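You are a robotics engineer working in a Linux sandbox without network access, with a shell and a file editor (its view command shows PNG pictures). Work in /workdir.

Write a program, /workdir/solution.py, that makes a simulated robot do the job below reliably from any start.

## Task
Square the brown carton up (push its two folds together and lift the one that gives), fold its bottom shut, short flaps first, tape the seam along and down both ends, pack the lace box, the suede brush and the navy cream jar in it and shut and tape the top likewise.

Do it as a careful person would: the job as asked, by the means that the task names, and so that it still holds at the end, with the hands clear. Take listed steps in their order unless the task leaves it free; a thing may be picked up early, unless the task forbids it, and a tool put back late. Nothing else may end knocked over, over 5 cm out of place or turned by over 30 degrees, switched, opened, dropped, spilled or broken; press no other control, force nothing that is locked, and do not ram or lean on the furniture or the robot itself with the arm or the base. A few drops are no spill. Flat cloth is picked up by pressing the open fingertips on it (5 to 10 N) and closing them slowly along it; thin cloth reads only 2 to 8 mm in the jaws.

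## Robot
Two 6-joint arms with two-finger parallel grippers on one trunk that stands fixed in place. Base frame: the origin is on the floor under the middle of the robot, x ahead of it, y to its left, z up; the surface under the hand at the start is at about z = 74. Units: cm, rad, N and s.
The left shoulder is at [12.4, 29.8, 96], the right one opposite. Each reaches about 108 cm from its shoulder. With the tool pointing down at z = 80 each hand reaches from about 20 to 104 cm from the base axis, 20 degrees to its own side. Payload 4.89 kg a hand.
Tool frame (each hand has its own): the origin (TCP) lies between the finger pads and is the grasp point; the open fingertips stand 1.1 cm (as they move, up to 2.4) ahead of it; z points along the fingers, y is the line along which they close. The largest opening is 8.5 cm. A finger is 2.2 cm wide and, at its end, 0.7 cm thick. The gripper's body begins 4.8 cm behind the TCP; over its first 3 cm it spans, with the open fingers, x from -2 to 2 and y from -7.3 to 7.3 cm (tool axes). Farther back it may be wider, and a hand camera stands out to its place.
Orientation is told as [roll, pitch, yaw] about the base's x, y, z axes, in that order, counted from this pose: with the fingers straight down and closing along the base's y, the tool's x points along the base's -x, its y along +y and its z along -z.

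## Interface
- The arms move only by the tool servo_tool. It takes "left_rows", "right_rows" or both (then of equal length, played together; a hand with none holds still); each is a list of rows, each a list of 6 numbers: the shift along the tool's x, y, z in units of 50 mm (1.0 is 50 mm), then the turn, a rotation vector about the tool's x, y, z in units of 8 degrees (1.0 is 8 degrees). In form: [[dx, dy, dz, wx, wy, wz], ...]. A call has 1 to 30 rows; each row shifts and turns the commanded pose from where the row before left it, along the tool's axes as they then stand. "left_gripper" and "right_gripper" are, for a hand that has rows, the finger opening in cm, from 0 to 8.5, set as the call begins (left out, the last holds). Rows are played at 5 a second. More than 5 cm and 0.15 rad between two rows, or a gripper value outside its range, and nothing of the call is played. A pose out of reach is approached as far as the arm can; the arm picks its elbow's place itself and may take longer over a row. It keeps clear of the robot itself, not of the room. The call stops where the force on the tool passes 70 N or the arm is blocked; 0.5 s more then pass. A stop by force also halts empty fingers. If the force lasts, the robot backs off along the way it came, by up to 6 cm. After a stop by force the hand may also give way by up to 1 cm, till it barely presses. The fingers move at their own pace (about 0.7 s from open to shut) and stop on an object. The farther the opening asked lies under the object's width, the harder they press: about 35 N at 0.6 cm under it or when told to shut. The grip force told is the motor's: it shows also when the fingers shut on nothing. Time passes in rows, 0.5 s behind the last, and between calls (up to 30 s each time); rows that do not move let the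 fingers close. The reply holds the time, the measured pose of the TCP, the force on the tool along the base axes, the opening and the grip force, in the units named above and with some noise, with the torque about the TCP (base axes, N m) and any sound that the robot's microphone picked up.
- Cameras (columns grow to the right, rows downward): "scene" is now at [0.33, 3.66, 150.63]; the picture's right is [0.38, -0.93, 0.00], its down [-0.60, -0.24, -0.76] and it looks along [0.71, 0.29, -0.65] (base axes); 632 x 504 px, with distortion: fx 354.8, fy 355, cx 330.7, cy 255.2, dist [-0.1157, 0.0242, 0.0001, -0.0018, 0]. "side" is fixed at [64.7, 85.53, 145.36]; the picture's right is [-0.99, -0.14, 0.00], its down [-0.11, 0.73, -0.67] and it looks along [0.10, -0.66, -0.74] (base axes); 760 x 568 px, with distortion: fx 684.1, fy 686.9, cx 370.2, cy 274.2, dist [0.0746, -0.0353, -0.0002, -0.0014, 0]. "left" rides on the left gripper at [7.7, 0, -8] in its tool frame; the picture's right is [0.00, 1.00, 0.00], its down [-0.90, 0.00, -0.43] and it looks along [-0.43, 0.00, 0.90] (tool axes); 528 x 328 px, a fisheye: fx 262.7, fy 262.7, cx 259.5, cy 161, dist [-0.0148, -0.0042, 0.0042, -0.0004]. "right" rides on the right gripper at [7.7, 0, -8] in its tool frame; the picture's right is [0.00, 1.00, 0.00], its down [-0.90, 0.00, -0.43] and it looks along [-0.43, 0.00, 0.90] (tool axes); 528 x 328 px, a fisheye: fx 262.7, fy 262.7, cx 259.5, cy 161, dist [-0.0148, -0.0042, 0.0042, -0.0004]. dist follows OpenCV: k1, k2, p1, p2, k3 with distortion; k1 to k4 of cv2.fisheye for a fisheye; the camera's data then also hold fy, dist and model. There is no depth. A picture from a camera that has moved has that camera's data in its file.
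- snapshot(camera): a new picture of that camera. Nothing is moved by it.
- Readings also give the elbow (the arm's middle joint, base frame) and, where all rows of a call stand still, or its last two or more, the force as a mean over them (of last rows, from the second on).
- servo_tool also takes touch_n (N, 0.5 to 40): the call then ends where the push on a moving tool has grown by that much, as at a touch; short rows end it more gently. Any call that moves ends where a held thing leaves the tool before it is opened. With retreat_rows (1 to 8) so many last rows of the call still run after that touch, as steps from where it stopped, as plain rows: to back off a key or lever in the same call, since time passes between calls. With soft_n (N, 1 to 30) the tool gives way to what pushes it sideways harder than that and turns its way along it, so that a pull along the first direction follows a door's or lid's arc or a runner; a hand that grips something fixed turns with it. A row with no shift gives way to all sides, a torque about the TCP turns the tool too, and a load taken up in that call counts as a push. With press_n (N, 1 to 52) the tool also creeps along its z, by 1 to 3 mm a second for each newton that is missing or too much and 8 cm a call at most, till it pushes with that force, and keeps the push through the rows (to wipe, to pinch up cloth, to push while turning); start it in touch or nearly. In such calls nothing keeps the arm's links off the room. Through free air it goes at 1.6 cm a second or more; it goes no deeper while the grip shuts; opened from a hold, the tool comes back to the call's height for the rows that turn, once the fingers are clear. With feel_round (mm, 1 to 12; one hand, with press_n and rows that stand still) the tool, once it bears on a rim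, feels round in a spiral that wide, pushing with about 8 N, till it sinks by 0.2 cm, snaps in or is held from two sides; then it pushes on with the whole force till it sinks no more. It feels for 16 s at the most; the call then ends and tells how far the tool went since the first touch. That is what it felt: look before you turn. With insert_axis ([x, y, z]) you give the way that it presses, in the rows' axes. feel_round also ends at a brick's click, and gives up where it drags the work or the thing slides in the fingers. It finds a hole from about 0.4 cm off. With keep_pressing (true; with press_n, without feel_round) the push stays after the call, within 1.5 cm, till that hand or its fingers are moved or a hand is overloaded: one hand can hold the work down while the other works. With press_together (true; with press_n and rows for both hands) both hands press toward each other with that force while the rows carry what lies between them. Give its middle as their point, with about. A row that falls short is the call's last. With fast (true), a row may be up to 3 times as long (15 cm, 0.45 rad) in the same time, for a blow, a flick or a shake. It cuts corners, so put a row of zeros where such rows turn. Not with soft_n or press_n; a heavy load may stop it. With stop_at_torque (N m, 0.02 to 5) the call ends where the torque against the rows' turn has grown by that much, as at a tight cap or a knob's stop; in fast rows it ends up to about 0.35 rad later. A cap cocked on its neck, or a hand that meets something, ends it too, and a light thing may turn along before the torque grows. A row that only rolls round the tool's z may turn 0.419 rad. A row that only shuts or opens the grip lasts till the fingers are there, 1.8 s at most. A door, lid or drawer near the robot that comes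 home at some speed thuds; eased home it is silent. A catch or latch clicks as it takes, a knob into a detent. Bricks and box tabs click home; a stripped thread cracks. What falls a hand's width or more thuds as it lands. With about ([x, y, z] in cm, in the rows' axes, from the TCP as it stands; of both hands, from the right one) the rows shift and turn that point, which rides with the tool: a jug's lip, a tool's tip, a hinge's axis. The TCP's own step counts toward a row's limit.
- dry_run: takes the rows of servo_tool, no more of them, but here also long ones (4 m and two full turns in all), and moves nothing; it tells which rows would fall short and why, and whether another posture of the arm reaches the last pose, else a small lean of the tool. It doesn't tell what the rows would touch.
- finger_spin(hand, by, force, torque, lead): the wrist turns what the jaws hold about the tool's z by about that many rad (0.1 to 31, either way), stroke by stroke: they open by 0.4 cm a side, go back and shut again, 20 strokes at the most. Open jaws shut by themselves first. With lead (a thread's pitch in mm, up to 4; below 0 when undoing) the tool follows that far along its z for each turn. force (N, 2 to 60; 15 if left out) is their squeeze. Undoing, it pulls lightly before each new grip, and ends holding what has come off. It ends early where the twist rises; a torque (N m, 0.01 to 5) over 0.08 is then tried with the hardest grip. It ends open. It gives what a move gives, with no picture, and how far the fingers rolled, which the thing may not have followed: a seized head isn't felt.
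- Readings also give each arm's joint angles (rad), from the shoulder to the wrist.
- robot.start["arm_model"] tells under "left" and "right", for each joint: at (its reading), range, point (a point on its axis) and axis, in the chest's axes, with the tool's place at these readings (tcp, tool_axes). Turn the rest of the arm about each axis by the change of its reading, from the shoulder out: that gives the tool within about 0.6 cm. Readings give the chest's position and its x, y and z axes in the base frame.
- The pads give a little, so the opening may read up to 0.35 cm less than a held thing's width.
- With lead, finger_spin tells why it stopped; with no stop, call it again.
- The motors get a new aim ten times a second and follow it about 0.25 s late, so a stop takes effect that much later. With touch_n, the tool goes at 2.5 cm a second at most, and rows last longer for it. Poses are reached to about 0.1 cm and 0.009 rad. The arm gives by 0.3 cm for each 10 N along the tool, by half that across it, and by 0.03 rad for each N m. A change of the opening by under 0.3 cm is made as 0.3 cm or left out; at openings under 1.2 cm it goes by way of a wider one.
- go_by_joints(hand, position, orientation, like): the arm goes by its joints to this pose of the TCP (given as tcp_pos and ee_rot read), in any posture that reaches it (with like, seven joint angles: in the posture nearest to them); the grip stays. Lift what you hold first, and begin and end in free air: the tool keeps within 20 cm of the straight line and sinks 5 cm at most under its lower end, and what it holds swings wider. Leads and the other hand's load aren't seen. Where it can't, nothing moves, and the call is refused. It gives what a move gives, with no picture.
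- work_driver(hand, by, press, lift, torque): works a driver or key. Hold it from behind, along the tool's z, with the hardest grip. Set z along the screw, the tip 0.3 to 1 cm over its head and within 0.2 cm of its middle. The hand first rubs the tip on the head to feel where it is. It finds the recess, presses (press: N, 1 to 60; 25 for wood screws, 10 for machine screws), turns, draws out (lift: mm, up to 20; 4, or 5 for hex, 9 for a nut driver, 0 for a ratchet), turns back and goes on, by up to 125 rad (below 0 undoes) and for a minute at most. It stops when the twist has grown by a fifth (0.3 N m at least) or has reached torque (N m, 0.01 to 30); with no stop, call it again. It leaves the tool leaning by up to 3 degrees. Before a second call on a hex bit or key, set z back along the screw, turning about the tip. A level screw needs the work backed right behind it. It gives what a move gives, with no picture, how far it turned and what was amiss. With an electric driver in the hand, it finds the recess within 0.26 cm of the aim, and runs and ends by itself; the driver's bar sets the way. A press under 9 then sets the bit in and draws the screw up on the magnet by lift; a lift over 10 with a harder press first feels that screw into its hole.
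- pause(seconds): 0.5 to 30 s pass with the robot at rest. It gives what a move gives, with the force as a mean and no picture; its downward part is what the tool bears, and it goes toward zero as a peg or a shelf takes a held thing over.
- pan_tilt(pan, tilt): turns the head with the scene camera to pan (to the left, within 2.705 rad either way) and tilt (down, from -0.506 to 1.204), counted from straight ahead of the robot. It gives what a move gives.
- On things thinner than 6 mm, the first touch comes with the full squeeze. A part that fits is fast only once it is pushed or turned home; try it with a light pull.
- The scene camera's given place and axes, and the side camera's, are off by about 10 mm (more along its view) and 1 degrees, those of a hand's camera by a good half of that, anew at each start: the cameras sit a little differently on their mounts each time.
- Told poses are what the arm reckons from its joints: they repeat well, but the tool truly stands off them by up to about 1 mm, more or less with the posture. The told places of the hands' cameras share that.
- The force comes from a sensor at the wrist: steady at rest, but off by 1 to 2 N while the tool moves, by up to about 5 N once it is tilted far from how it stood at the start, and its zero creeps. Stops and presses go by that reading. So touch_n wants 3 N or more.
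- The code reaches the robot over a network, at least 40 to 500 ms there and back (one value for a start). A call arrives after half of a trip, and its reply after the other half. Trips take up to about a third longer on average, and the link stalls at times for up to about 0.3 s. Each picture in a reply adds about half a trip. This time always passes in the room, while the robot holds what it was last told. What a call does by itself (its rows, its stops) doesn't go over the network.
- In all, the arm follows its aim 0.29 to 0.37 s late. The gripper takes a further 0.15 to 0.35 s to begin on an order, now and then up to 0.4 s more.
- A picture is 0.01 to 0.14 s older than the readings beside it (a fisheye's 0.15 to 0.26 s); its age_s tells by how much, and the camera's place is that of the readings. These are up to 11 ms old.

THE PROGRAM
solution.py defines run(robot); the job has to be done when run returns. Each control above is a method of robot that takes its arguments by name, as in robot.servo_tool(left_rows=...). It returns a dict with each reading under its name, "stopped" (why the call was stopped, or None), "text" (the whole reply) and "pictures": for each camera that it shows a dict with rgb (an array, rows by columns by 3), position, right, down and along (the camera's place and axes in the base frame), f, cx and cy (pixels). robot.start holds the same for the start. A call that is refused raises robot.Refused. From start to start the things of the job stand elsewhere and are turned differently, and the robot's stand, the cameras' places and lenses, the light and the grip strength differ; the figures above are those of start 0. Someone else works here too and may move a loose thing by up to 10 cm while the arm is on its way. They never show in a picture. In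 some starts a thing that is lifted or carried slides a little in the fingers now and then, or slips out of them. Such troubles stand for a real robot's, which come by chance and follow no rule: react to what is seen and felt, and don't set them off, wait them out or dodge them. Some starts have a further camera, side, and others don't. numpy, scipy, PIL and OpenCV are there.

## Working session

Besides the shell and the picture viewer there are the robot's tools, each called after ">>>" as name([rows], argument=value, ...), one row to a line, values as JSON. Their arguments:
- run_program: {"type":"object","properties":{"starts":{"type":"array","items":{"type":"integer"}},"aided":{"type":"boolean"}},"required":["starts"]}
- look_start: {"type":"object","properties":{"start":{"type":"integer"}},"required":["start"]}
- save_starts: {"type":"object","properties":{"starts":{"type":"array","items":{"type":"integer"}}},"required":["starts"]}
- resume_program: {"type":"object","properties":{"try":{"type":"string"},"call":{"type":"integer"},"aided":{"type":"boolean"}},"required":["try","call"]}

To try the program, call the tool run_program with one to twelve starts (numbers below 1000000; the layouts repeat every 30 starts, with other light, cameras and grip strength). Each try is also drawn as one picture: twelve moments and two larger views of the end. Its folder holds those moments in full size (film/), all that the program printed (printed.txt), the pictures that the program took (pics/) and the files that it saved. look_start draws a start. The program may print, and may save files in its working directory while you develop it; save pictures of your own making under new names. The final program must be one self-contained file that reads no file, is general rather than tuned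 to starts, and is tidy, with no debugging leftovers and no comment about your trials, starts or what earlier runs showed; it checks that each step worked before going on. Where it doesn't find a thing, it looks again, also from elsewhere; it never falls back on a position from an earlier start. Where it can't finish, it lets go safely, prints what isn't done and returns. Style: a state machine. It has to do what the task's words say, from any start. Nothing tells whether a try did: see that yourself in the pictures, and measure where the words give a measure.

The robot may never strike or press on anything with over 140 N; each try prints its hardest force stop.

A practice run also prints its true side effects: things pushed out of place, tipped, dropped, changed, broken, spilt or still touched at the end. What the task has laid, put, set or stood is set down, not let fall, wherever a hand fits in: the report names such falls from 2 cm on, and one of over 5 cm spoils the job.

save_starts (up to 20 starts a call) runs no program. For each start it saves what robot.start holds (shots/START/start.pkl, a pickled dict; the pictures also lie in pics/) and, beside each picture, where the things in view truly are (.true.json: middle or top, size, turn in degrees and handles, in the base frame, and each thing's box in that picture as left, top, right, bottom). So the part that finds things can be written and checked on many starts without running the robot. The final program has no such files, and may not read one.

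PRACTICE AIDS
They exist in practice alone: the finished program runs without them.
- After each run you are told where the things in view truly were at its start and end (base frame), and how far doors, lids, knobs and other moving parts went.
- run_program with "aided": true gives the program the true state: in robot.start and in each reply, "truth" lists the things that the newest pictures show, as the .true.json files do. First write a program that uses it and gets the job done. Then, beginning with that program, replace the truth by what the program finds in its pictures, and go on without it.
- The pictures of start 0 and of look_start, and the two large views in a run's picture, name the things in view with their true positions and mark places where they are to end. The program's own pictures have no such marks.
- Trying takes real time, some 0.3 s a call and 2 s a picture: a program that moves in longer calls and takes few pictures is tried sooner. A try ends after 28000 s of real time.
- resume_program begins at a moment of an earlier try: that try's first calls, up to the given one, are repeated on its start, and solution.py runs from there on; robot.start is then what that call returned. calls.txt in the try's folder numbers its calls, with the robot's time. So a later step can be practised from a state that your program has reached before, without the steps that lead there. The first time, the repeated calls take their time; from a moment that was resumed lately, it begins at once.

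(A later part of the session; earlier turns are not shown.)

```bash
cd /workdir; cat src/a_geometry.py src/b_robot.py
```

```text
"""Squares up the brown carton, shuts and tapes its bottom, packs it and shuts and tapes its top.

Lengths are in cm and angles in degrees unless they are joint angles. A pose is (position, axes).
"""
import itertools
import math
import re
from collections import Counter, namedtuple

import cv2
import numpy as np
from scipy.ndimage import map_coordinates
from scipy.optimize import least_squares
from scipy.spatial.transform import Rotation

EX, EY, EZ = np.eye(3)
DOWN = np.diag([-1.0, 1.0, -1.0])
SIDE = {'left': 1, 'right': -1}
TABLE = 74.0


class Trouble(Exception):
    """A step did not work; the job goes on in the state `then`, or else with the same step."""

    def __init__(self, why, then=None):
        super().__init__(why)
        self.then = then


# ---------------------------------------------------------------- geometry

def vec(*values):
    return np.array(values, float)


def unit(v):
    return np.asarray(v, float) / np.linalg.norm(v)


def rot(axis, angle):
    return cv2.Rodrigues(unit(axis) * math.radians(angle))[0]


def cos(angle):
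    return math.cos(math.radians(angle))


def sin(angle):
    return math.sin(math.radians(angle))


def wrap(angle, period=360):
    return (angle + period / 2) % period - period / 2


def shifted(pose, *shift):
    return pose[0] + vec(*shift), pose[1]


def backed(pose, distance):
    return pose[0] - distance * pose[1][:, 2], pose[1]


class Block(namedtuple('Block', 'x y yaw length width height')):
    """A cuboid that stands on the table; its length lies along x at yaw 0."""

    def at(self, x=0.0, y=0.0, z=0.0):
        """The point at x, y in the block's own axes, z above the table."""
        return vec(self.x, self.y, TABLE) + rot(EZ, self.yaw) @ vec(x, y, z)

    def distance(self, points):
        local = (points - self.at(z=self.height / 2)) @ rot(EZ, self.yaw)
        out = np.abs(local) - vec(self.length, self.width, self.height) / 2
        return np.linalg.norm(np.maximum(out, 0), axis=-1) + np.minimum(out.max(-1), 0)

    def corners(self):
        return np.array([self.at(a * self.length / 2, b * self.width / 2)[:2]
                         for a, b in ((1, 1), (-1, 1), (-1, -1), (1, -1))])

    def gap(self, other):
        """How far two footprints are apart at least; below 0 where they overlap."""
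        axes = np.hstack([rot(EZ, block.yaw)[:2, :2] for block in (self, other)])
        a, b = self.corners() @ axes, other.corners() @ axes
        return np.maximum(a.min(0) - b.max(0), b.min(0) - a.max(0)).max()


def region(x0, x1, y0, y1, height=1.0):
    return Block((x0 + x1) / 2, (y0 + y1) / 2, 0.0, x1 - x0, y1 - y0, height)


# ---------------------------------------------------------------- arms

SHOULDER = vec(6.0, 42.0, 96.0)
UPPER_ARM, FOREARM, WRIST_OFFSET, WRIST, TOOL = 42.5, 39.2, 13.4, 10.0, 24.2


def ahead(opening):
    """How far the fingertips stand ahead of the TCP."""
    return float(np.interp(opening, [0, 3, 6, 8.5], [2.4, 2.35, 1.9, 1.1]))


def joints(hand, poses, spare=0.3):
    """Azimuth, shoulder, elbow, and the tool's pitch, roll and spin for each pose; NaN out of reach."""
    side = SIDE[hand]
    axes = np.array([pose[1] for pose in poses])
    wrist = np.array([pose[0] for pose in poses]) - TOOL * axes[:, :, 2] - SHOULDER * (1, side, 1)
    radius = np.maximum(np.hypot(wrist[:, 0], wrist[:, 1]), WRIST_OFFSET)
    azimuth = np.arctan2(wrist[:, 1], wrist[:, 0]) + side * np.arcsin(WRIST_OFFSET / radius)
    m = Rotation.from_rotvec(-azimuth[:, None] * EZ).as_matrix() @ axes @ DOWN
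    pitch, spin = np.arctan2(m[:, 0, 2], m[:, 2, 2]), np.arctan2(m[:, 1, 0], m[:, 1, 1])
    roll = -np.arcsin(np.clip(m[:, 1, 2], -1, 1))
    out = np.sqrt(radius ** 2 - WRIST_OFFSET ** 2) - WRIST * np.cos(pitch)
    up = wrist[:, 2] + WRIST * np.sin(pitch)
    span = np.hypot(out, up)
    elbow = np.arccos(np.clip((span ** 2 - UPPER_ARM ** 2 - FOREARM ** 2) / (2 * UPPER_ARM * FOREARM), -1, 1))
    shoulder = np.arctan2(out, up) - np.arctan2(FOREARM * np.sin(elbow), UPPER_ARM + FOREARM * np.cos(elbow))
    q = np.column_stack([azimuth, shoulder, elbow, pitch, roll, spin])
    if spare is not None:
        q[(span > UPPER_ARM + FOREARM - spare) | (elbow > 2.7) | (np.abs(spin) > 3.02) | (np.abs(roll) > 1.37)] = np.nan
    return q


def reachable(hand, poses, spare=0.3):
    return not np.isnan(joints(hand, poses, spare)).any()


def links(hand, q):
    """For rows of joint angles: the TCP, the tool's axes and a chain of points along the arm."""
    side = SIDE[hand]
    out = np.column_stack([np.cos(q[:, 0]), np.sin(q[:, 0]), np.zeros(len(q))])
    inward = -side * np.cross(EZ, out)

    def along(angle):
        return np.sin(angle)[:, None] * out + np.cos(angle)[:, None] * EZ

    elbow = SHOULDER * (1, side, 1) + UPPER_ARM * along(q[:, 1])
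    first = elbow + FOREARM * along(q[:, 1] + q[:, 2])
    second = first + WRIST_OFFSET * inward
    third = second + WRIST * along(q[:, 3] + math.pi / 2)
    axes = (Rotation.from_rotvec(q[:, :1] * EZ) * Rotation.from_euler('YXZ', q[:, 3:])).as_matrix() @ DOWN
    chain = np.stack([elbow + WRIST_OFFSET * inward, elbow, first, second, third], axis=1)
    return third + TOOL * axes[:, :, 2], axes, chain


def hand_balls(opening):
    """Balls (x, y, z, radius in the tool's axes) that fill the hand."""
    tip, pad, knuckle = ahead(opening), opening / 2, 4.8 + opening / 8.5
    finger = [(x, pad + 0.35, tip - back, 0.45) for x in (-0.7, 0.7) for back in (0.4, 1.8, 3.2)]
    finger += [(0, pad + 1.3, tip - 4.9, 1.3), (0, knuckle, -5.8, 1.5), (0, knuckle, -7.8, 1.5), (0, 2, -7, 2)]
    body = [(0, 0, -back, 3.9) for back in (11, 14, 18, 22, 26)]
    body += [(8.1, 0, -9.6, 1.9), (5, 0, -12, 1.2), (-4.0, 0, -9.7, 1.7), (-4.0, 0, -11.2, 1.7)]
    return np.array(finger + [(x, -y, z, r) for x, y, z, r in finger] + body)


def arm_balls(hand, q, tool_balls):
    """Centres (one set for each row of joint angles) and radii of balls that fill the arm and its load."""
    tcp, axes, chain = links(hand, q)
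    steps = vec(0, 0.5, 1, 1.2, 1.4, 1.6, 1.8, 2, 2.5, 3, 3.5, 4)
    weights = np.maximum(1 - np.abs(steps[:, None] - np.arange(5)), 0)
    tool = tcp[:, None] + tool_balls[:, :3] @ axes.transpose(0, 2, 1)
    return np.concatenate([tool, weights @ chain], axis=1), np.r_[tool_balls[:, 3], np.where(steps < 1.1, 7.0, 4.8)]


# ---------------------------------------------------------------- robot

# A thing in the fingers: the opening on it, balls that fill it (in the tool's axes) and where it belongs.
Hold = namedtuple('Hold', 'name width balls pose opening')


class Rig:
    """The robot's controls in terms of poses, and travel that keeps clear of known things."""

    def __init__(self, robot, obstacles):
        self.robot = robot
        self.obstacles = obstacles
        self.reply = robot.start
        self.aim = {hand: self.pose(hand) for hand in SIDE}
        self.held = dict.fromkeys(SIDE)
        self.heard = set()

    def pose(self, hand):
        turn = Rotation.from_euler('xyz', self.reply[hand + '_ee_rot']).as_matrix()
        return np.array(self.reply[hand + '_tcp_pos'], float), turn @ DOWN

    def force(self, hand):
        return np.array(self.reply[hand + '_contact_force'], float)

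    def opening(self, hand):
        return self.reply[hand + '_opening']

    def lost(self, hand):
        hold, stop = self.held[hand], self.reply['stopped'] or ''
        return bool(hold) and (self.opening(hand) < hold.width - 0.5 or f'({hand} hand): the held thing left' in stop)

    def sync(self, *hands):
        """Counts further moves from where the hands are."""
        for hand in hands:
            self.aim[hand] = self.pose(hand)

    def play(self, paths, grip=None, **options):
        """Runs the hands through lists of poses. Tells whether a touch that was asked for ended it."""
        count = max(map(len, paths.values()))
        for first in range(0, count, 30):
            call = {hand + '_gripper': float(opening) for hand, opening in (grip or {}).items()}
            for hand, path in paths.items():
                rows = call[hand + '_rows'] = []
                for index in range(first, min(count, first + 30)):
                    (p, axes), goal = self.aim[hand], path[min(index, len(path) - 1)]
                    turn = Rotation.from_matrix(axes.T @ goal[1]).as_rotvec(degrees=True)
                    rows.append(np.r_[axes.T @ (goal[0] - p) / 5, turn / 8].tolist())
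                    self.aim[hand] = goal
            try:
                self.reply = self.robot.servo_tool(**call, **options)
            except self.robot.Refused as refusal:
                self.sync(*paths)
                raise Trouble(f'a move was refused: {refusal}')
            text, stop = self.reply['text'], self.reply['stopped']
            self.heard.update(line for line in text.split('\n') if 'heard' in line)
            for hand in filter(self.lost, paths):
                raise Trouble(f'the {self.held[hand].name} has slipped out of the fingers')
            if stop or 'as far as the arm can' in text:
                self.sync(*paths)
                if stop and 'held thing left' in stop:  # only card that the open fingers were pressing on
                    row = first + int(re.search(r'\d+', stop)[0])
                    return self.move(**{hand: path[row:] or path[-1:] for hand, path in paths.items()}, grip=grip, **options)
                if stop and 'touch_n' in options:
                    return True
                raise Trouble(f'a move ended early: {stop or "out of reach"}')
        return False

    def move(self, left=None, right=None, step=4.0, turn=7.5, rest=0, grip=None, **options):
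        """Takes each hand along straight lines through one pose or a list of them, both in step."""
        goals = {hand: [self.aim[hand]] + (goal if isinstance(goal, list) else [goal])
                 for hand, goal in (('left', left), ('right', right)) if goal is not None}
        paths = {hand: [] for hand in goals}
        for leg in range(1, max(map(len, goals.values()))):
            legs = {}
            for hand, way in goals.items():
                (p0, r0), (p1, r1) = (way[min(index, len(way) - 1)] for index in (leg - 1, leg))
                legs[hand] = p0, r0, p1 - p0, Rotation.from_matrix(r1 @ r0.T).as_rotvec()
            rows = max(1, *(math.ceil(max(np.linalg.norm(shift) / step, np.linalg.norm(np.degrees(spin)) / turn))
                            for _, _, shift, spin in legs.values()))
            for hand, (p0, r0, shift, spin) in legs.items():
                paths[hand] += [(p0 + shift * part, cv2.Rodrigues(spin * part)[0] @ r0)
                                for part in np.arange(1, rows + 1) / rows]
        return self.play({hand: path + path[-1:] * rest for hand, path in paths.items()}, grip, **options)

    def grip(self, hand, opening):
        self.play({hand: [self.aim[hand]]}, {hand: opening})

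    def feel(self, hand):
        """The force on a hand at rest."""
        self.play({hand: [self.aim[hand]] * 3})
        return self.force(hand)

    def press(self, hand, direction, force, reach, zero=None):
        """Moves a hand along a direction till it pushes with about that force; returns the unloaded reading."""
        zero = self.feel(hand) if zero is None else zero
        give = 0.04 + 0.1 * bool(self.held[hand]) * (1 - (direction @ self.aim[hand][1][:, 2]) ** 2)
        gone = 0.0
        while gone < reach:
            missing = force - (zero - self.force(hand)) @ direction
            if abs(missing) < 0.2 * force:
                return zero
            step = float(np.clip(missing * give, -0.8, 0.8))
            self.move(**{hand: shifted(self.aim[hand], *(step * direction))}, rest=3)
            gone += abs(step)
        raise Trouble(f'the {hand} hand does not find the surface that it should press on')

    def balls(self, hand, opening=None):
        balls = hand_balls(self.opening(hand) if opening is None else opening)
        return np.vstack([balls, self.held[hand].balls]) if self.held[hand] else balls

    def clearance(self, hand, q, balls, blocks=None):
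        """For each row of joint angles, how far the arm stays off the blocks (or else off everything known)."""
        centres, radii = arm_balls(hand, q, balls)
        gaps = [block.distance(centres) for block in (self.obstacles() if blocks is None else blocks)]
        if blocks is None:
            other = 'left' if hand == 'right' else 'right'
            theirs, sizes = arm_balls(other, joints(other, [self.aim[other]], None), self.balls(other))
            apart = np.linalg.norm(centres[:, :, None] - theirs[0], axis=-1) - sizes
            gaps += [centres[..., 2] - TABLE, apart.min(-1) - 1]
        return (np.min(gaps, axis=0) - radii).min(-1)

    def route(self, hand, goal, balls):
        """Rows of joint angles along a short, clear way to the goal."""
        start, end = joints(hand, [self.aim[hand]], None)[0], joints(hand, [goal], 0)[0]
        if np.isnan(end).any():
            raise Trouble(f'the {hand} hand cannot reach {goal[0].round()}')
        ends = self.clearance(hand, np.array([start, end]), balls)
        weight = vec(70, 70, 50, 25, 25, 25)

        def lengths(way):
            return np.r_[0, np.cumsum(np.linalg.norm(np.diff(way, axis=0) * weight, axis=1) + 1e-6)]

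        raised = [vec(0, -lift, fold, 0, 0, 0) for lift, fold in ((0.08, 0), (0.18, 0), (0.3, 0.1), (0.45, 0.45))]
        detours = np.random.default_rng(0).normal((0, -0.3, 0.3, 0, 0, 0), (0.35, 0.2, 0.3, 0.2, 0.2, 0.5), (60, 6))
        ways = [[start, end]] + [[start, start + a, end + b, end] for a in raised for b in raised]
        ways += [[start, start + raised[0], (start + end) / 2 + d, end + raised[0], end] for d in detours]
        best, best_margin = None, -1.0
        for way in sorted(map(np.array, ways), key=lambda way: lengths(way)[-1]):
            if way[:, 2].min() < min(0.3, start[2], end[2]) or way[:, 2].max() > 2.7 or np.abs(way[:, 5]).max() > 3.06:
                continue
            marks = lengths(way)
            gone = np.linspace(0, marks[-1], int(marks[-1] / 1.5) + 2)
            q = np.column_stack([np.interp(gone, marks, column) for column in way.T])
            wanted = np.minimum(3.0, np.minimum(ends[0] + 0.15 * gone, ends[1] + 0.15 * gone[::-1]) - 0.3)
            margin = (self.clearance(hand, q, balls) - wanted).min()
            if margin > best_margin:
                best, best_margin = q, margin
            if margin >= 0:
                break
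        if best is None:
            raise Trouble(f'the {hand} hand finds no clear way to {goal[0].round()}')
        return best

    def travel(self, hand, goal, opening=None):
        """Takes a hand through free air to the goal."""
        self.sync(hand)
        widest = max(self.opening(hand), opening or 0)
        tcp, axes, _ = links(hand, self.route(hand, goal, self.balls(hand, widest)))
        step = 3.0 if self.held[hand] else 4.5
        turns = Rotation.from_matrix(axes[1:] @ axes[:-1].transpose(0, 2, 1)).magnitude()
        effort = np.r_[0, np.cumsum(np.maximum(np.linalg.norm(np.diff(tcp, axis=0), axis=1) / step, turns / 0.14))]
        keep = [0]
        for index in range(1, len(effort) - 1):
            if effort[index + 1] - effort[keep[-1]] > 1:
                keep.append(index)
        path = [(tcp[index], axes[index]) for index in keep[1:]] + [goal]
        self.move(**{hand: path}, step=4.8, turn=8.3, rest=1, grip=None if opening is None else {hand: opening})
        self.sync(hand)

    def picture(self, hand):
        return View(self.robot.snapshot(camera=hand)['pictures'][hand], hand, self.pose(hand), self.opening(hand))


CAMERA_AT = vec(7.7, 0, -8)
CAMERA_AXES = rot(EY, -25.5) @ rot(EZ, 90)


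def viewpoint(target, distance, slant, bearing, spin):
    """The pose from which the hand's camera sees the target clear of the fingers.

    The camera stands off by `slant` from the vertical toward `bearing`; at spin 0 it is on the robot's side.
    """
    lean = rot(rot(EZ, bearing) @ EY, slant)
    axes = lean @ rot(EZ, spin) @ DOWN @ rot(EY, 17)
    return target + distance * lean @ EZ - axes @ CAMERA_AT, axes
```

```bash
cd /workdir; cat src/c_vision.py src/d_things.py
```

```text
# ---------------------------------------------------------------- vision

# Each tint is log(R/G) and log(B/G) under white light, and how far off that direction a colour may lie.
TINTS = {'brown': (0.19, -0.27, 0.13), 'green': (-0.36, -0.2, 0.17), 'navy': (-0.15, 0.34, 0.2),
         'blue': (-0.22, 0.32, 0.2), 'red': (0.8, -0.06, 0.25), 'orange': (0.42, -0.52, 0.25)}


def round_kernel(size):
    return cv2.getStructuringElement(cv2.MORPH_ELLIPSE, (size, size))


class View:
    """A picture of a hand's camera, as maps of how much each pixel is of a tint."""

    def __init__(self, picture, hand, tool, opening):
        self.hand, self.tool = hand, tool
        self.told = np.array(picture['position'], float)
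        u, _, vt = np.linalg.svd(np.column_stack([picture['right'], picture['down'], picture['along']]))
        self.position, self.axes = self.told, u @ vt
        self.told_axes = self.axes
        self.focal, self.middle = vec(picture['f'], picture['fy']), vec(picture['cx'], picture['cy'])
        self.lens = np.array(picture['dist'][:4], float)
        rgb = cv2.GaussianBlur(np.asarray(picture['rgb'], np.float32), (0, 0), 0.7)
        self.seen = self.free_of_fingers(rgb.shape[:2], opening)
        red, green, blue = np.log(rgb + 4).transpose(2, 0, 1)
        colour = np.dstack([red - green, blue - green])
        plain = (self.seen > 0) & (rgb.min(-1) > 40) & (rgb.max(-1) < 250)
        grey = np.zeros(2)
        for tolerance in (0.2, 0.12, 0.08):
            near = plain & (np.linalg.norm(colour - grey, axis=-1) < tolerance)
            grey = np.median(colour[near], axis=0) if near.sum() > 500 else grey
        self.colour, self.light = (colour - grey).astype(np.float32), green
        self.maps = {}

    def free_of_fingers(self, shape, opening):
        rows, columns = np.indices(shape)
        seen = (np.hypot(columns - self.middle[0], rows - self.middle[1]) < 255).astype(np.uint8)
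        balls = hand_balls(opening)
        for side in (1, -1):
            finger = balls[(balls[:, 1] * side > 0) & (balls[:, 2] > -7.5)]
            rim = np.vstack([finger[:, :3] + (finger[:, 3:] + 0.45) * d for d in (EX, -EX, EY, -EY, EZ)])
            pixels = self.project(self.tool[0] + rim @ self.tool[1].T)
            cv2.fillConvexPoly(seen, cv2.convexHull(pixels[pixels[:, 0] > -900].astype(np.int32)), 0)
        return seen.astype(np.float32)

    def mounted(self, mount):
        """Corrects the told place of the camera by a shift and a turn in its own axes."""
        self.position = self.told + self.told_axes @ mount[:3]
        self.axes = self.told_axes @ cv2.Rodrigues(np.radians(mount[3:]))[0]
        return self

    def project(self, points):
        local = (points - self.position) @ self.axes
        radius = np.hypot(local[..., 0], local[..., 1]) + 1e-9
        angle = np.arctan2(radius, local[..., 2])
        bent = angle * np.polyval(np.r_[self.lens[::-1], 1], angle * angle)
        pixels = local[..., :2] * (bent / radius)[..., None] * self.focal + self.middle
        return np.where(angle[..., None] < 1.5, pixels, -1000).astype(np.float32)

    def likeness(self, tint):
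        if tint not in self.maps:
            *colour, spread = TINTS[tint]
            strength = self.colour @ (colour / np.dot(colour, colour))
            off = np.linalg.norm(self.colour - strength[..., None] * colour, axis=-1)
            like = np.clip(strength, 0, 1) * np.exp(-(off / spread / np.maximum(strength, 1)) ** 4)
            if tint == 'navy':  # the area within the light ring that is printed on the jar's blue lid
                lines = np.clip((cv2.morphologyEx(self.light, cv2.MORPH_TOPHAT, round_kernel(11)) - 0.06) / 0.14, 0, 1)
                lines *= cv2.morphologyEx(like, cv2.MORPH_CLOSE, round_kernel(11)) ** 2
                like = cv2.morphologyEx(lines, cv2.MORPH_CLOSE, round_kernel(23))
            if tint == 'orange':  # stronger than brown card
                like *= np.clip((strength - 0.7) / 0.25, 0, 1)
            self.maps[tint] = like.astype(np.float32)
        return self.maps[tint]

    def sample(self, image, points):
        """An image's values at points of the room, and whether each is in sight."""
        pixels = self.project(points).reshape(-1, 2)
        values = map_coordinates(image, pixels.T[::-1], order=1)
        seen = map_coordinates(self.seen, pixels.T[::-1], order=0) > 0
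        return values.reshape(points.shape[:-1]), seen.reshape(points.shape[:-1])


# Points round an upright prism of one tint, with their outward normals; it reaches from `low` to `high`.
Outline = namedtuple('Outline', 'tint points normals low high tolerance', defaults=[0.35])
Fit = namedtuple('Fit', 'x y yaw support')


def oblong(tint, length, width, low, high, centre=(0, 0)):
    points, normals = [], []
    for normal, half, span in (((1, 0), length / 2, width), ((0, 1), width / 2, length)):
        offsets = np.linspace(-0.5, 0.5, int(np.clip(span / 1.2, 4, 16))) * (span - min(0.4 * span, 1.6))
        for sign, offset in itertools.product((1, -1), offsets):
            normals.append(sign * vec(*normal))
            points.append(centre + normals[-1] * half + offset * vec(*normal[::-1]))
    return Outline(tint, np.array(points), np.array(normals), low, high)


def disc(tint, radius, low, high, centre=(0, 0)):
    normals = np.array([(cos(angle), sin(angle)) for angle in range(0, 360, 18)])
    return Outline(tint, centre + radius * normals, normals, low, high)


def silhouette(outline, places, view):
    """The points and normals of an outline as the view sees it, for each of the places (x, y, yaw)."""
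    c, s = np.cos(np.radians(places[:, 2:])), np.sin(np.radians(places[:, 2:]))

    def turned(v):
        return np.stack([c * v[:, 0] - s * v[:, 1], s * v[:, 0] + c * v[:, 1], 0 * c * v[:, 0]], axis=-1)

    points, normals = turned(outline.points) + (places * (1, 1, 0))[:, None], turned(outline.normals)
    facing = ((view.position - points) * normals).sum(-1) > 0
    points[..., 2] = TABLE + np.where(facing, outline.low, outline.high)
    return points, normals


def search(views, shape, area, yaws, step):
    """The few places within an area at which the outlines of a shape best match the views."""
    first = shape[0]
    grid = np.array([area.at(x, y, np.mean(first.high)) for x in np.arange(-area.length / 2, area.length / 2, step)
                     for y in np.arange(-area.width / 2, area.width / 2, step)])
    votes = [view.sample(cv2.blur(view.likeness(first.tint), (9, 9)), grid) for view in views]
    likely = sum(like * seen for like, seen in votes) > 0.2 * sum(seen for _, seen in votes)
    places = np.array([(*(point - rot(EZ, yaw) @ np.r_[first.points.mean(0), 0])[:2], yaw)
                       for yaw in yaws for point in grid[likely]]).reshape(-1, 3)
    score, count = np.zeros(len(places)), np.zeros(len(places))
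    for view, outline in itertools.product(views, shape):
        points, normals = silhouette(outline, places, view)
        inner, seen = view.sample(view.likeness(outline.tint), points - 0.8 * step * normals)
        outer, also = view.sample(view.likeness(outline.tint), points + 0.8 * step * normals)
        score += ((inner - outer) * seen * also).sum(1)
        count += (0.3 + 0.7 * seen * also).sum(1)
    best = []
    for place in places[np.argsort(-score / count)[:300]]:
        if len(best) < 3 and all(np.hypot(*(place - other)[:2]) > 2.5 * step for other in best):
            best.append(place)
    return best


def edges(view, outline, place, window):
    """Looks across an outline for the tint's edge. Gives the rays to it and which points are seen and found."""
    (points,), (normals,) = silhouette(outline, place[None], view)
    offsets = np.arange(-window - 0.4, window + 0.41, 0.05)
    profile, seen = view.sample(view.likeness(outline.tint), points[:, None] + offsets[:, None] * normals[:, None])
    kernel = np.r_[np.linspace(0.5, 1.5, 8), 0, np.linspace(-1.5, -0.5, 8)] / 8
    drop = np.lib.stride_tricks.sliding_window_view(profile, 17, axis=1) @ kernel
    peak = (drop * np.exp(-0.3 * (offsets[8:-8] / window) ** 2)).argmax(1)
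    seen = seen.all(1)
    found = seen & (drop[np.arange(len(peak)), peak] > 0.3) & (peak > 0) & (peak < drop.shape[1] - 1)
    return (points + offsets[8 + peak, None] * normals - view.position) @ view.axes, seen, found


def refine(views, shape, place, windows=(0.9, 0.6, 0.5), mount=None):
    """Fits a shape to the edges near a place. Given a mount, it is fitted too, in place."""
    pairs = list(itertools.product(views, shape))
    for window in windows:
        measured = [edges(view, outline, place, window) for view, outline in pairs]

        def misses(values):
            parts = []
            for (view, outline), (rays, _, found) in zip(pairs, measured):
                if mount is not None:
                    view.mounted(values[3:])
                (points,), (normals,) = silhouette(outline, values[None, :3], view)
                rays = rays @ view.axes.T
                hits = view.position + rays * (points[:, 2:] - view.position[2]) / rays[:, 2:]
                parts.append(((hits - points) * normals).sum(1)[found])
            return np.concatenate(parts)

        def cost(values):
            miss = misses(values)
            return np.r_[np.sign(miss) * 0.2 * np.sqrt(np.log1p((miss / 0.2) ** 2)),
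                         (values[:3] - place) * (0.02, 0.02, 0.002), values[3:] * 0.4]

        values = least_squares(cost, place if mount is None else np.r_[place, mount]).x
        place = values[:3]
        if mount is not None:
            mount[:] = values[3:]
        good = np.abs(misses(values)) < shape[0].tolerance
    normals = np.vstack([outline.normals[found] for (_, outline), (_, _, found) in zip(pairs, measured)])[good]
    held = np.linalg.eigvalsh(normals.T @ normals)[0] >= 3
    return Fit(*place, held * good.sum() / max(sum(seen.sum() for _, seen, _ in measured), 12))


def locate(views, shape, area, yaws, step=0.7):
    """The best fit of a shape within an area."""
    windows = (1.3 * step, max(0.7 * step, 0.6), 0.5)
    fits = [refine(views, shape, place, windows) for place in search(views, shape, area, yaws, step)]
    return max(fits, key=lambda fit: fit.support, default=Fit(area.x, area.y, 0.0, 0.0))


def slide(before, now, tint, points):
    """How a held thing has turned and shifted in the jaws between two views, from points on it in the tool's axes."""
    def motion(values):
        return vec(values[0], 0, values[1]), rot(EY, values[2])

    values = np.zeros(3)
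    for blur in (12, 5, 1.5):
        first, second = (cv2.GaussianBlur(view.likeness(tint), (0, 0), blur) for view in (before, now))
        wanted, seen = before.sample(first, before.tool[0] + points @ before.tool[1].T)

        def misses(values):
            shift, turn = motion(values)
            like, also = now.sample(second, now.tool[0] + (points @ turn.T + shift) @ now.tool[1].T)
            return np.r_[((like - wanted) * also)[seen], values * (5, 5, 0.02)]

        values = least_squares(lambda v: misses(v - 10), values + 10, diff_step=2e-3, x_scale=(1, 1, 5)).x - 10
    return motion(values)


def table_edge(views):
    """The x of the table's front edge: the line at table height that is an edge of plain colours in all views."""
    xs, ys = np.arange(48, 78, 0.1), np.arange(-35, 48, 0.5)
    points = np.stack(np.broadcast_arrays(xs[:, None], ys, TABLE), axis=-1)
    votes = np.zeros(len(xs) - 6)
    for view in views:
        light, seen = view.sample(view.light, points)
        tinted, _ = view.sample(np.linalg.norm(view.colour, axis=-1), points)
        plain = cv2.erode((seen & (tinted < 0.2)).astype(np.uint8), np.ones((13, 1)))[3:-3]
        step = cv2.blur((light[6:] - light[:-6]) * plain, (15, 1))
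        votes += np.minimum(np.abs(step), 0.12).sum(1) / (plain.sum(1) + 20)
    votes -= cv2.blur(votes[:, None], (1, 41))[:, 0]
    return xs[3 + votes.argmax()], votes.max() / votes.std()


def mat_edge(views, edge):
    """The y of the blue mat's left edge."""
    ys = np.arange(-25, 25, 0.5)
    points = np.stack(np.broadcast_arrays(edge + np.arange(6, 38)[:, None], ys, TABLE), axis=-1)
    samples = [view.sample(view.likeness('blue'), points) for view in views]
    blue = sum((like * seen).sum(0) for like, seen in samples) / (sum(seen.sum(0) for _, seen in samples) + 1)
    return ys[blue > 0.45].max(initial=ys[0])


# ---------------------------------------------------------------- the things of the job

# The carton's extent in x, y and z in each stance, and the x and z of the middle of its walls.
STANCES = {'flat': (27.2, 40.9, 1.4, 0.0, 0.7),
           'squared': (27.2, 24.6, 17.6, 0.0, 8.8),
           'bottom open': (17.6, 24.6, 27.2, 0.0, 13.6),
           'bottom half shut': (17.6, 24.6, 27.2, 0.0, 13.6),
           'bottom shut': (17.6, 24.6, 18.9, 0.0, 13.6),
           'on its side': (18.9, 24.6, 17.6, 4.15, 8.8),
           'top open': (17.6, 24.6, 18.9, 0.0, 5.3),
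           'top half shut': (17.6, 24.6, 18.9, 0.0, 5.3),
           'top shut': (17.6, 24.6, 10.6, 0.0, 5.3)}
HALF_WALL, FLAP = 5.1, 8.5


def carton_shape(stance):
    length, width, height = STANCES[stance][:3]
    outline = oblong('brown', length, width, 0.0, height)
    if stance == 'flat':
        y = outline.points[:, 1]
        return [outline._replace(low=np.interp(y, [-20.5, -3.5], [0.6, 0]), high=np.interp(y, [3.5, 20.5], [1.4, 0.8]))]
    if 'half shut' in stance:  # only the long flaps stand up
        return [outline._replace(high=height - FLAP * np.abs(outline.normals[:, 1]), tolerance=0.8)]
    return [outline._replace(tolerance=0.5 if 'shut' in stance else 1.0)]


# `slot` is the item's place in the carton: clear of the short flaps' swing, with room for the hand over it.
# There the hand is turned by `spin` and tilted by `tilt` about the line along which it closes.
Item = namedtuple('Item', 'size shape grip_height slot spin tilt')
ITEMS = {'lace box': Item((8.5, 4.2, 2.6), [oblong('green', 8.5, 4.2, 0.0, 2.6)], 0.5, (2.2, 4.2), 0, 0),
         'suede brush': Item((10.0, 3.6, 4.0), [oblong('brown', 10.1, 3.7, 1.5, 3.8)], 1.3, (2.2, -1.55), 0, 0),
         'navy cream jar': Item((4.8, 4.8, 4.2), [disc('navy', 2.05, 4.2, 4.2)], 1.3, (-5.1, 2.3), 162, -22)}

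# The tape gun as it lies, in its own axes: x from handle to nose, z up from the table.
GUN = 'tape gun'
GUN_SHAPE = [oblong('red', 12.4, 2.2, 1.3, 4.5, (-9.15, -1.8)), disc('red', 3.6, 5.3, 5.3, (3.8, 1.0))]
GUN_GRIP, GUN_ROLLER = vec(-8.5, -1.8, 2.9), vec(14.15, -5.05, 2.9)
GUN_TOOL = rot(EY, -45) @ DOWN @ rot(EZ, 180)
GUN_BALLS = np.array([(x, -1.8, 2.9, 2.0) for x in (-13.5, -10, -6.5, -3)] + [(14, -4.5, 2.9, 2.8), (11, -2.5, 2.9, 2.8)]
                     + [(3.8 + 3 * cos(a), 1 + 3 * sin(a), 2.9, 2.8) for a in range(0, 360, 60)])
GUN_MARKS = np.array([(x, y, 4.4) for x in np.arange(-4.8, -1.8, 0.06) for y in np.arange(-2.2, -1.35, 0.1)]
                     + [(3.8 + r * cos(a), 1 + r * sin(a), 5.3) for r in np.arange(2.4, 4.7, 0.15) for a in range(60, 301, 4)])


def in_hand(points):
    """Points of the gun in the axes of the tool that holds it."""
    return (points[:, :3] - GUN_GRIP) @ GUN_TOOL


def gun_blocks(gun):
    return [Block(*gun.at(-9.35, -1.8)[:2], gun.yaw, 12.0, 2.2, 4.6), Block(*gun.at(6, 0)[:2], gun.yaw, 18.7, 12.5, 5.8)]


def surroundings(edge, mat):
    """Blocks to keep out of, laid out from the table's front edge and the mat's left edge."""
    card, shoe_stand = region(edge + 43, 160, -90, mat + 56, 32), region(edge + 39, 160, -90, mat - 3, 22)
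    cloth, kit = region(edge + 12, edge + 35, -90, mat - 4.5, 4.5), region(edge, 160, -90, mat - 36, 14)
    wall, door_handle = region(-50, 160, mat + 95, 150, 150), region(edge - 12, edge + 3, mat + 89, 150, 33)
    return [card, shoe_stand, cloth, kit, wall, door_handle]


def work_place(edge, mat):
    """Where the carton stands to be worked on: at the table's edge, in reach of both arms and off the wall."""
    x = edge + 10.5
    return vec(x, min(mat + 34, 32, math.sqrt(97.5 ** 2 - (x - SHOULDER[0]) ** 2) - SHOULDER[1]))


# ---------------------------------------------------------------- poses of the hands

def fingertip(point, axes):
    """Shut fingers whose lowest edge is at the point."""
    return point - axes @ vec(-1.1 * np.clip(8 * axes[2, 0], -1, 1), 0, ahead(0)), axes


def two_fingers(hand, point, tilt, turn=np.eye(3)):
    """Open fingers side by side, camera outward, that touch an end of the carton at the point."""
    axes = turn @ rot(EX, -SIDE[hand] * tilt) @ rot(EZ, -SIDE[hand] * 90) @ DOWN
    return point - axes @ vec(-1.1, 0, ahead(6)), axes


def one_jaw(point, roll):
    """The right hand, wide open and rolled, with the tip of its lower finger at the point."""
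    axes = rot(EX, roll) @ DOWN
    return point - axes @ vec(0, -4.25, ahead(8.5)), axes


def on_corner(hinge, angle, roll, pitch, squeeze=0.4):
    """The right hand, wide open, with a finger on each of the two walls that meet at the rising fold."""
    wall, normal = vec(0, -cos(angle), sin(angle)), vec(0, -sin(angle), -cos(angle))
    axes = rot(EX, roll) @ rot(EY, -pitch) @ DOWN
    lower, upper = (axes @ vec(1.1, y, ahead(8.5)) for y in (-4.25, 4.25))
    fold = hinge + 17 * wall
    place = np.linalg.solve([normal, EZ, EX], [normal @ (fold - lower) + 0.35, fold[2] + 0.35 - upper[2], fold[0] - lower[0]])
    return place - squeeze * wall, axes


def on_flap(hinge, inward, angle, radius, axes):
    """Shut fingers on the outer face of a flap that is folded in by the angle."""
    along, normal = EZ * cos(angle) + inward * sin(angle), EZ * sin(angle) - inward * cos(angle)
    off = 0.2 + 1.1 * abs(normal @ axes[:, 0]) + 0.7 * abs(normal @ axes[:, 1])
    return hinge + radius * along + off * normal - ahead(0) * axes[:, 2], axes


def pointing(azimuth, dip):
    """Tool axes that point toward the azimuth and down by the dip, with the camera on top."""
    return rot(EZ, azimuth) @ rot(EY, dip - 90) @ rot(EZ, 180) @ DOWN


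def on_item(name, block, spin, tilt, along=0.0):
    """The pose that holds an item across its width."""
    item = ITEMS[name]
    axes = rot(EZ, block.yaw + spin) @ rot(EY, tilt) @ DOWN
    low = ahead(item.size[1]) * cos(tilt) + 1.1 * abs(sin(tilt))
    return block.at(along, 0, item.grip_height + low), axes
```

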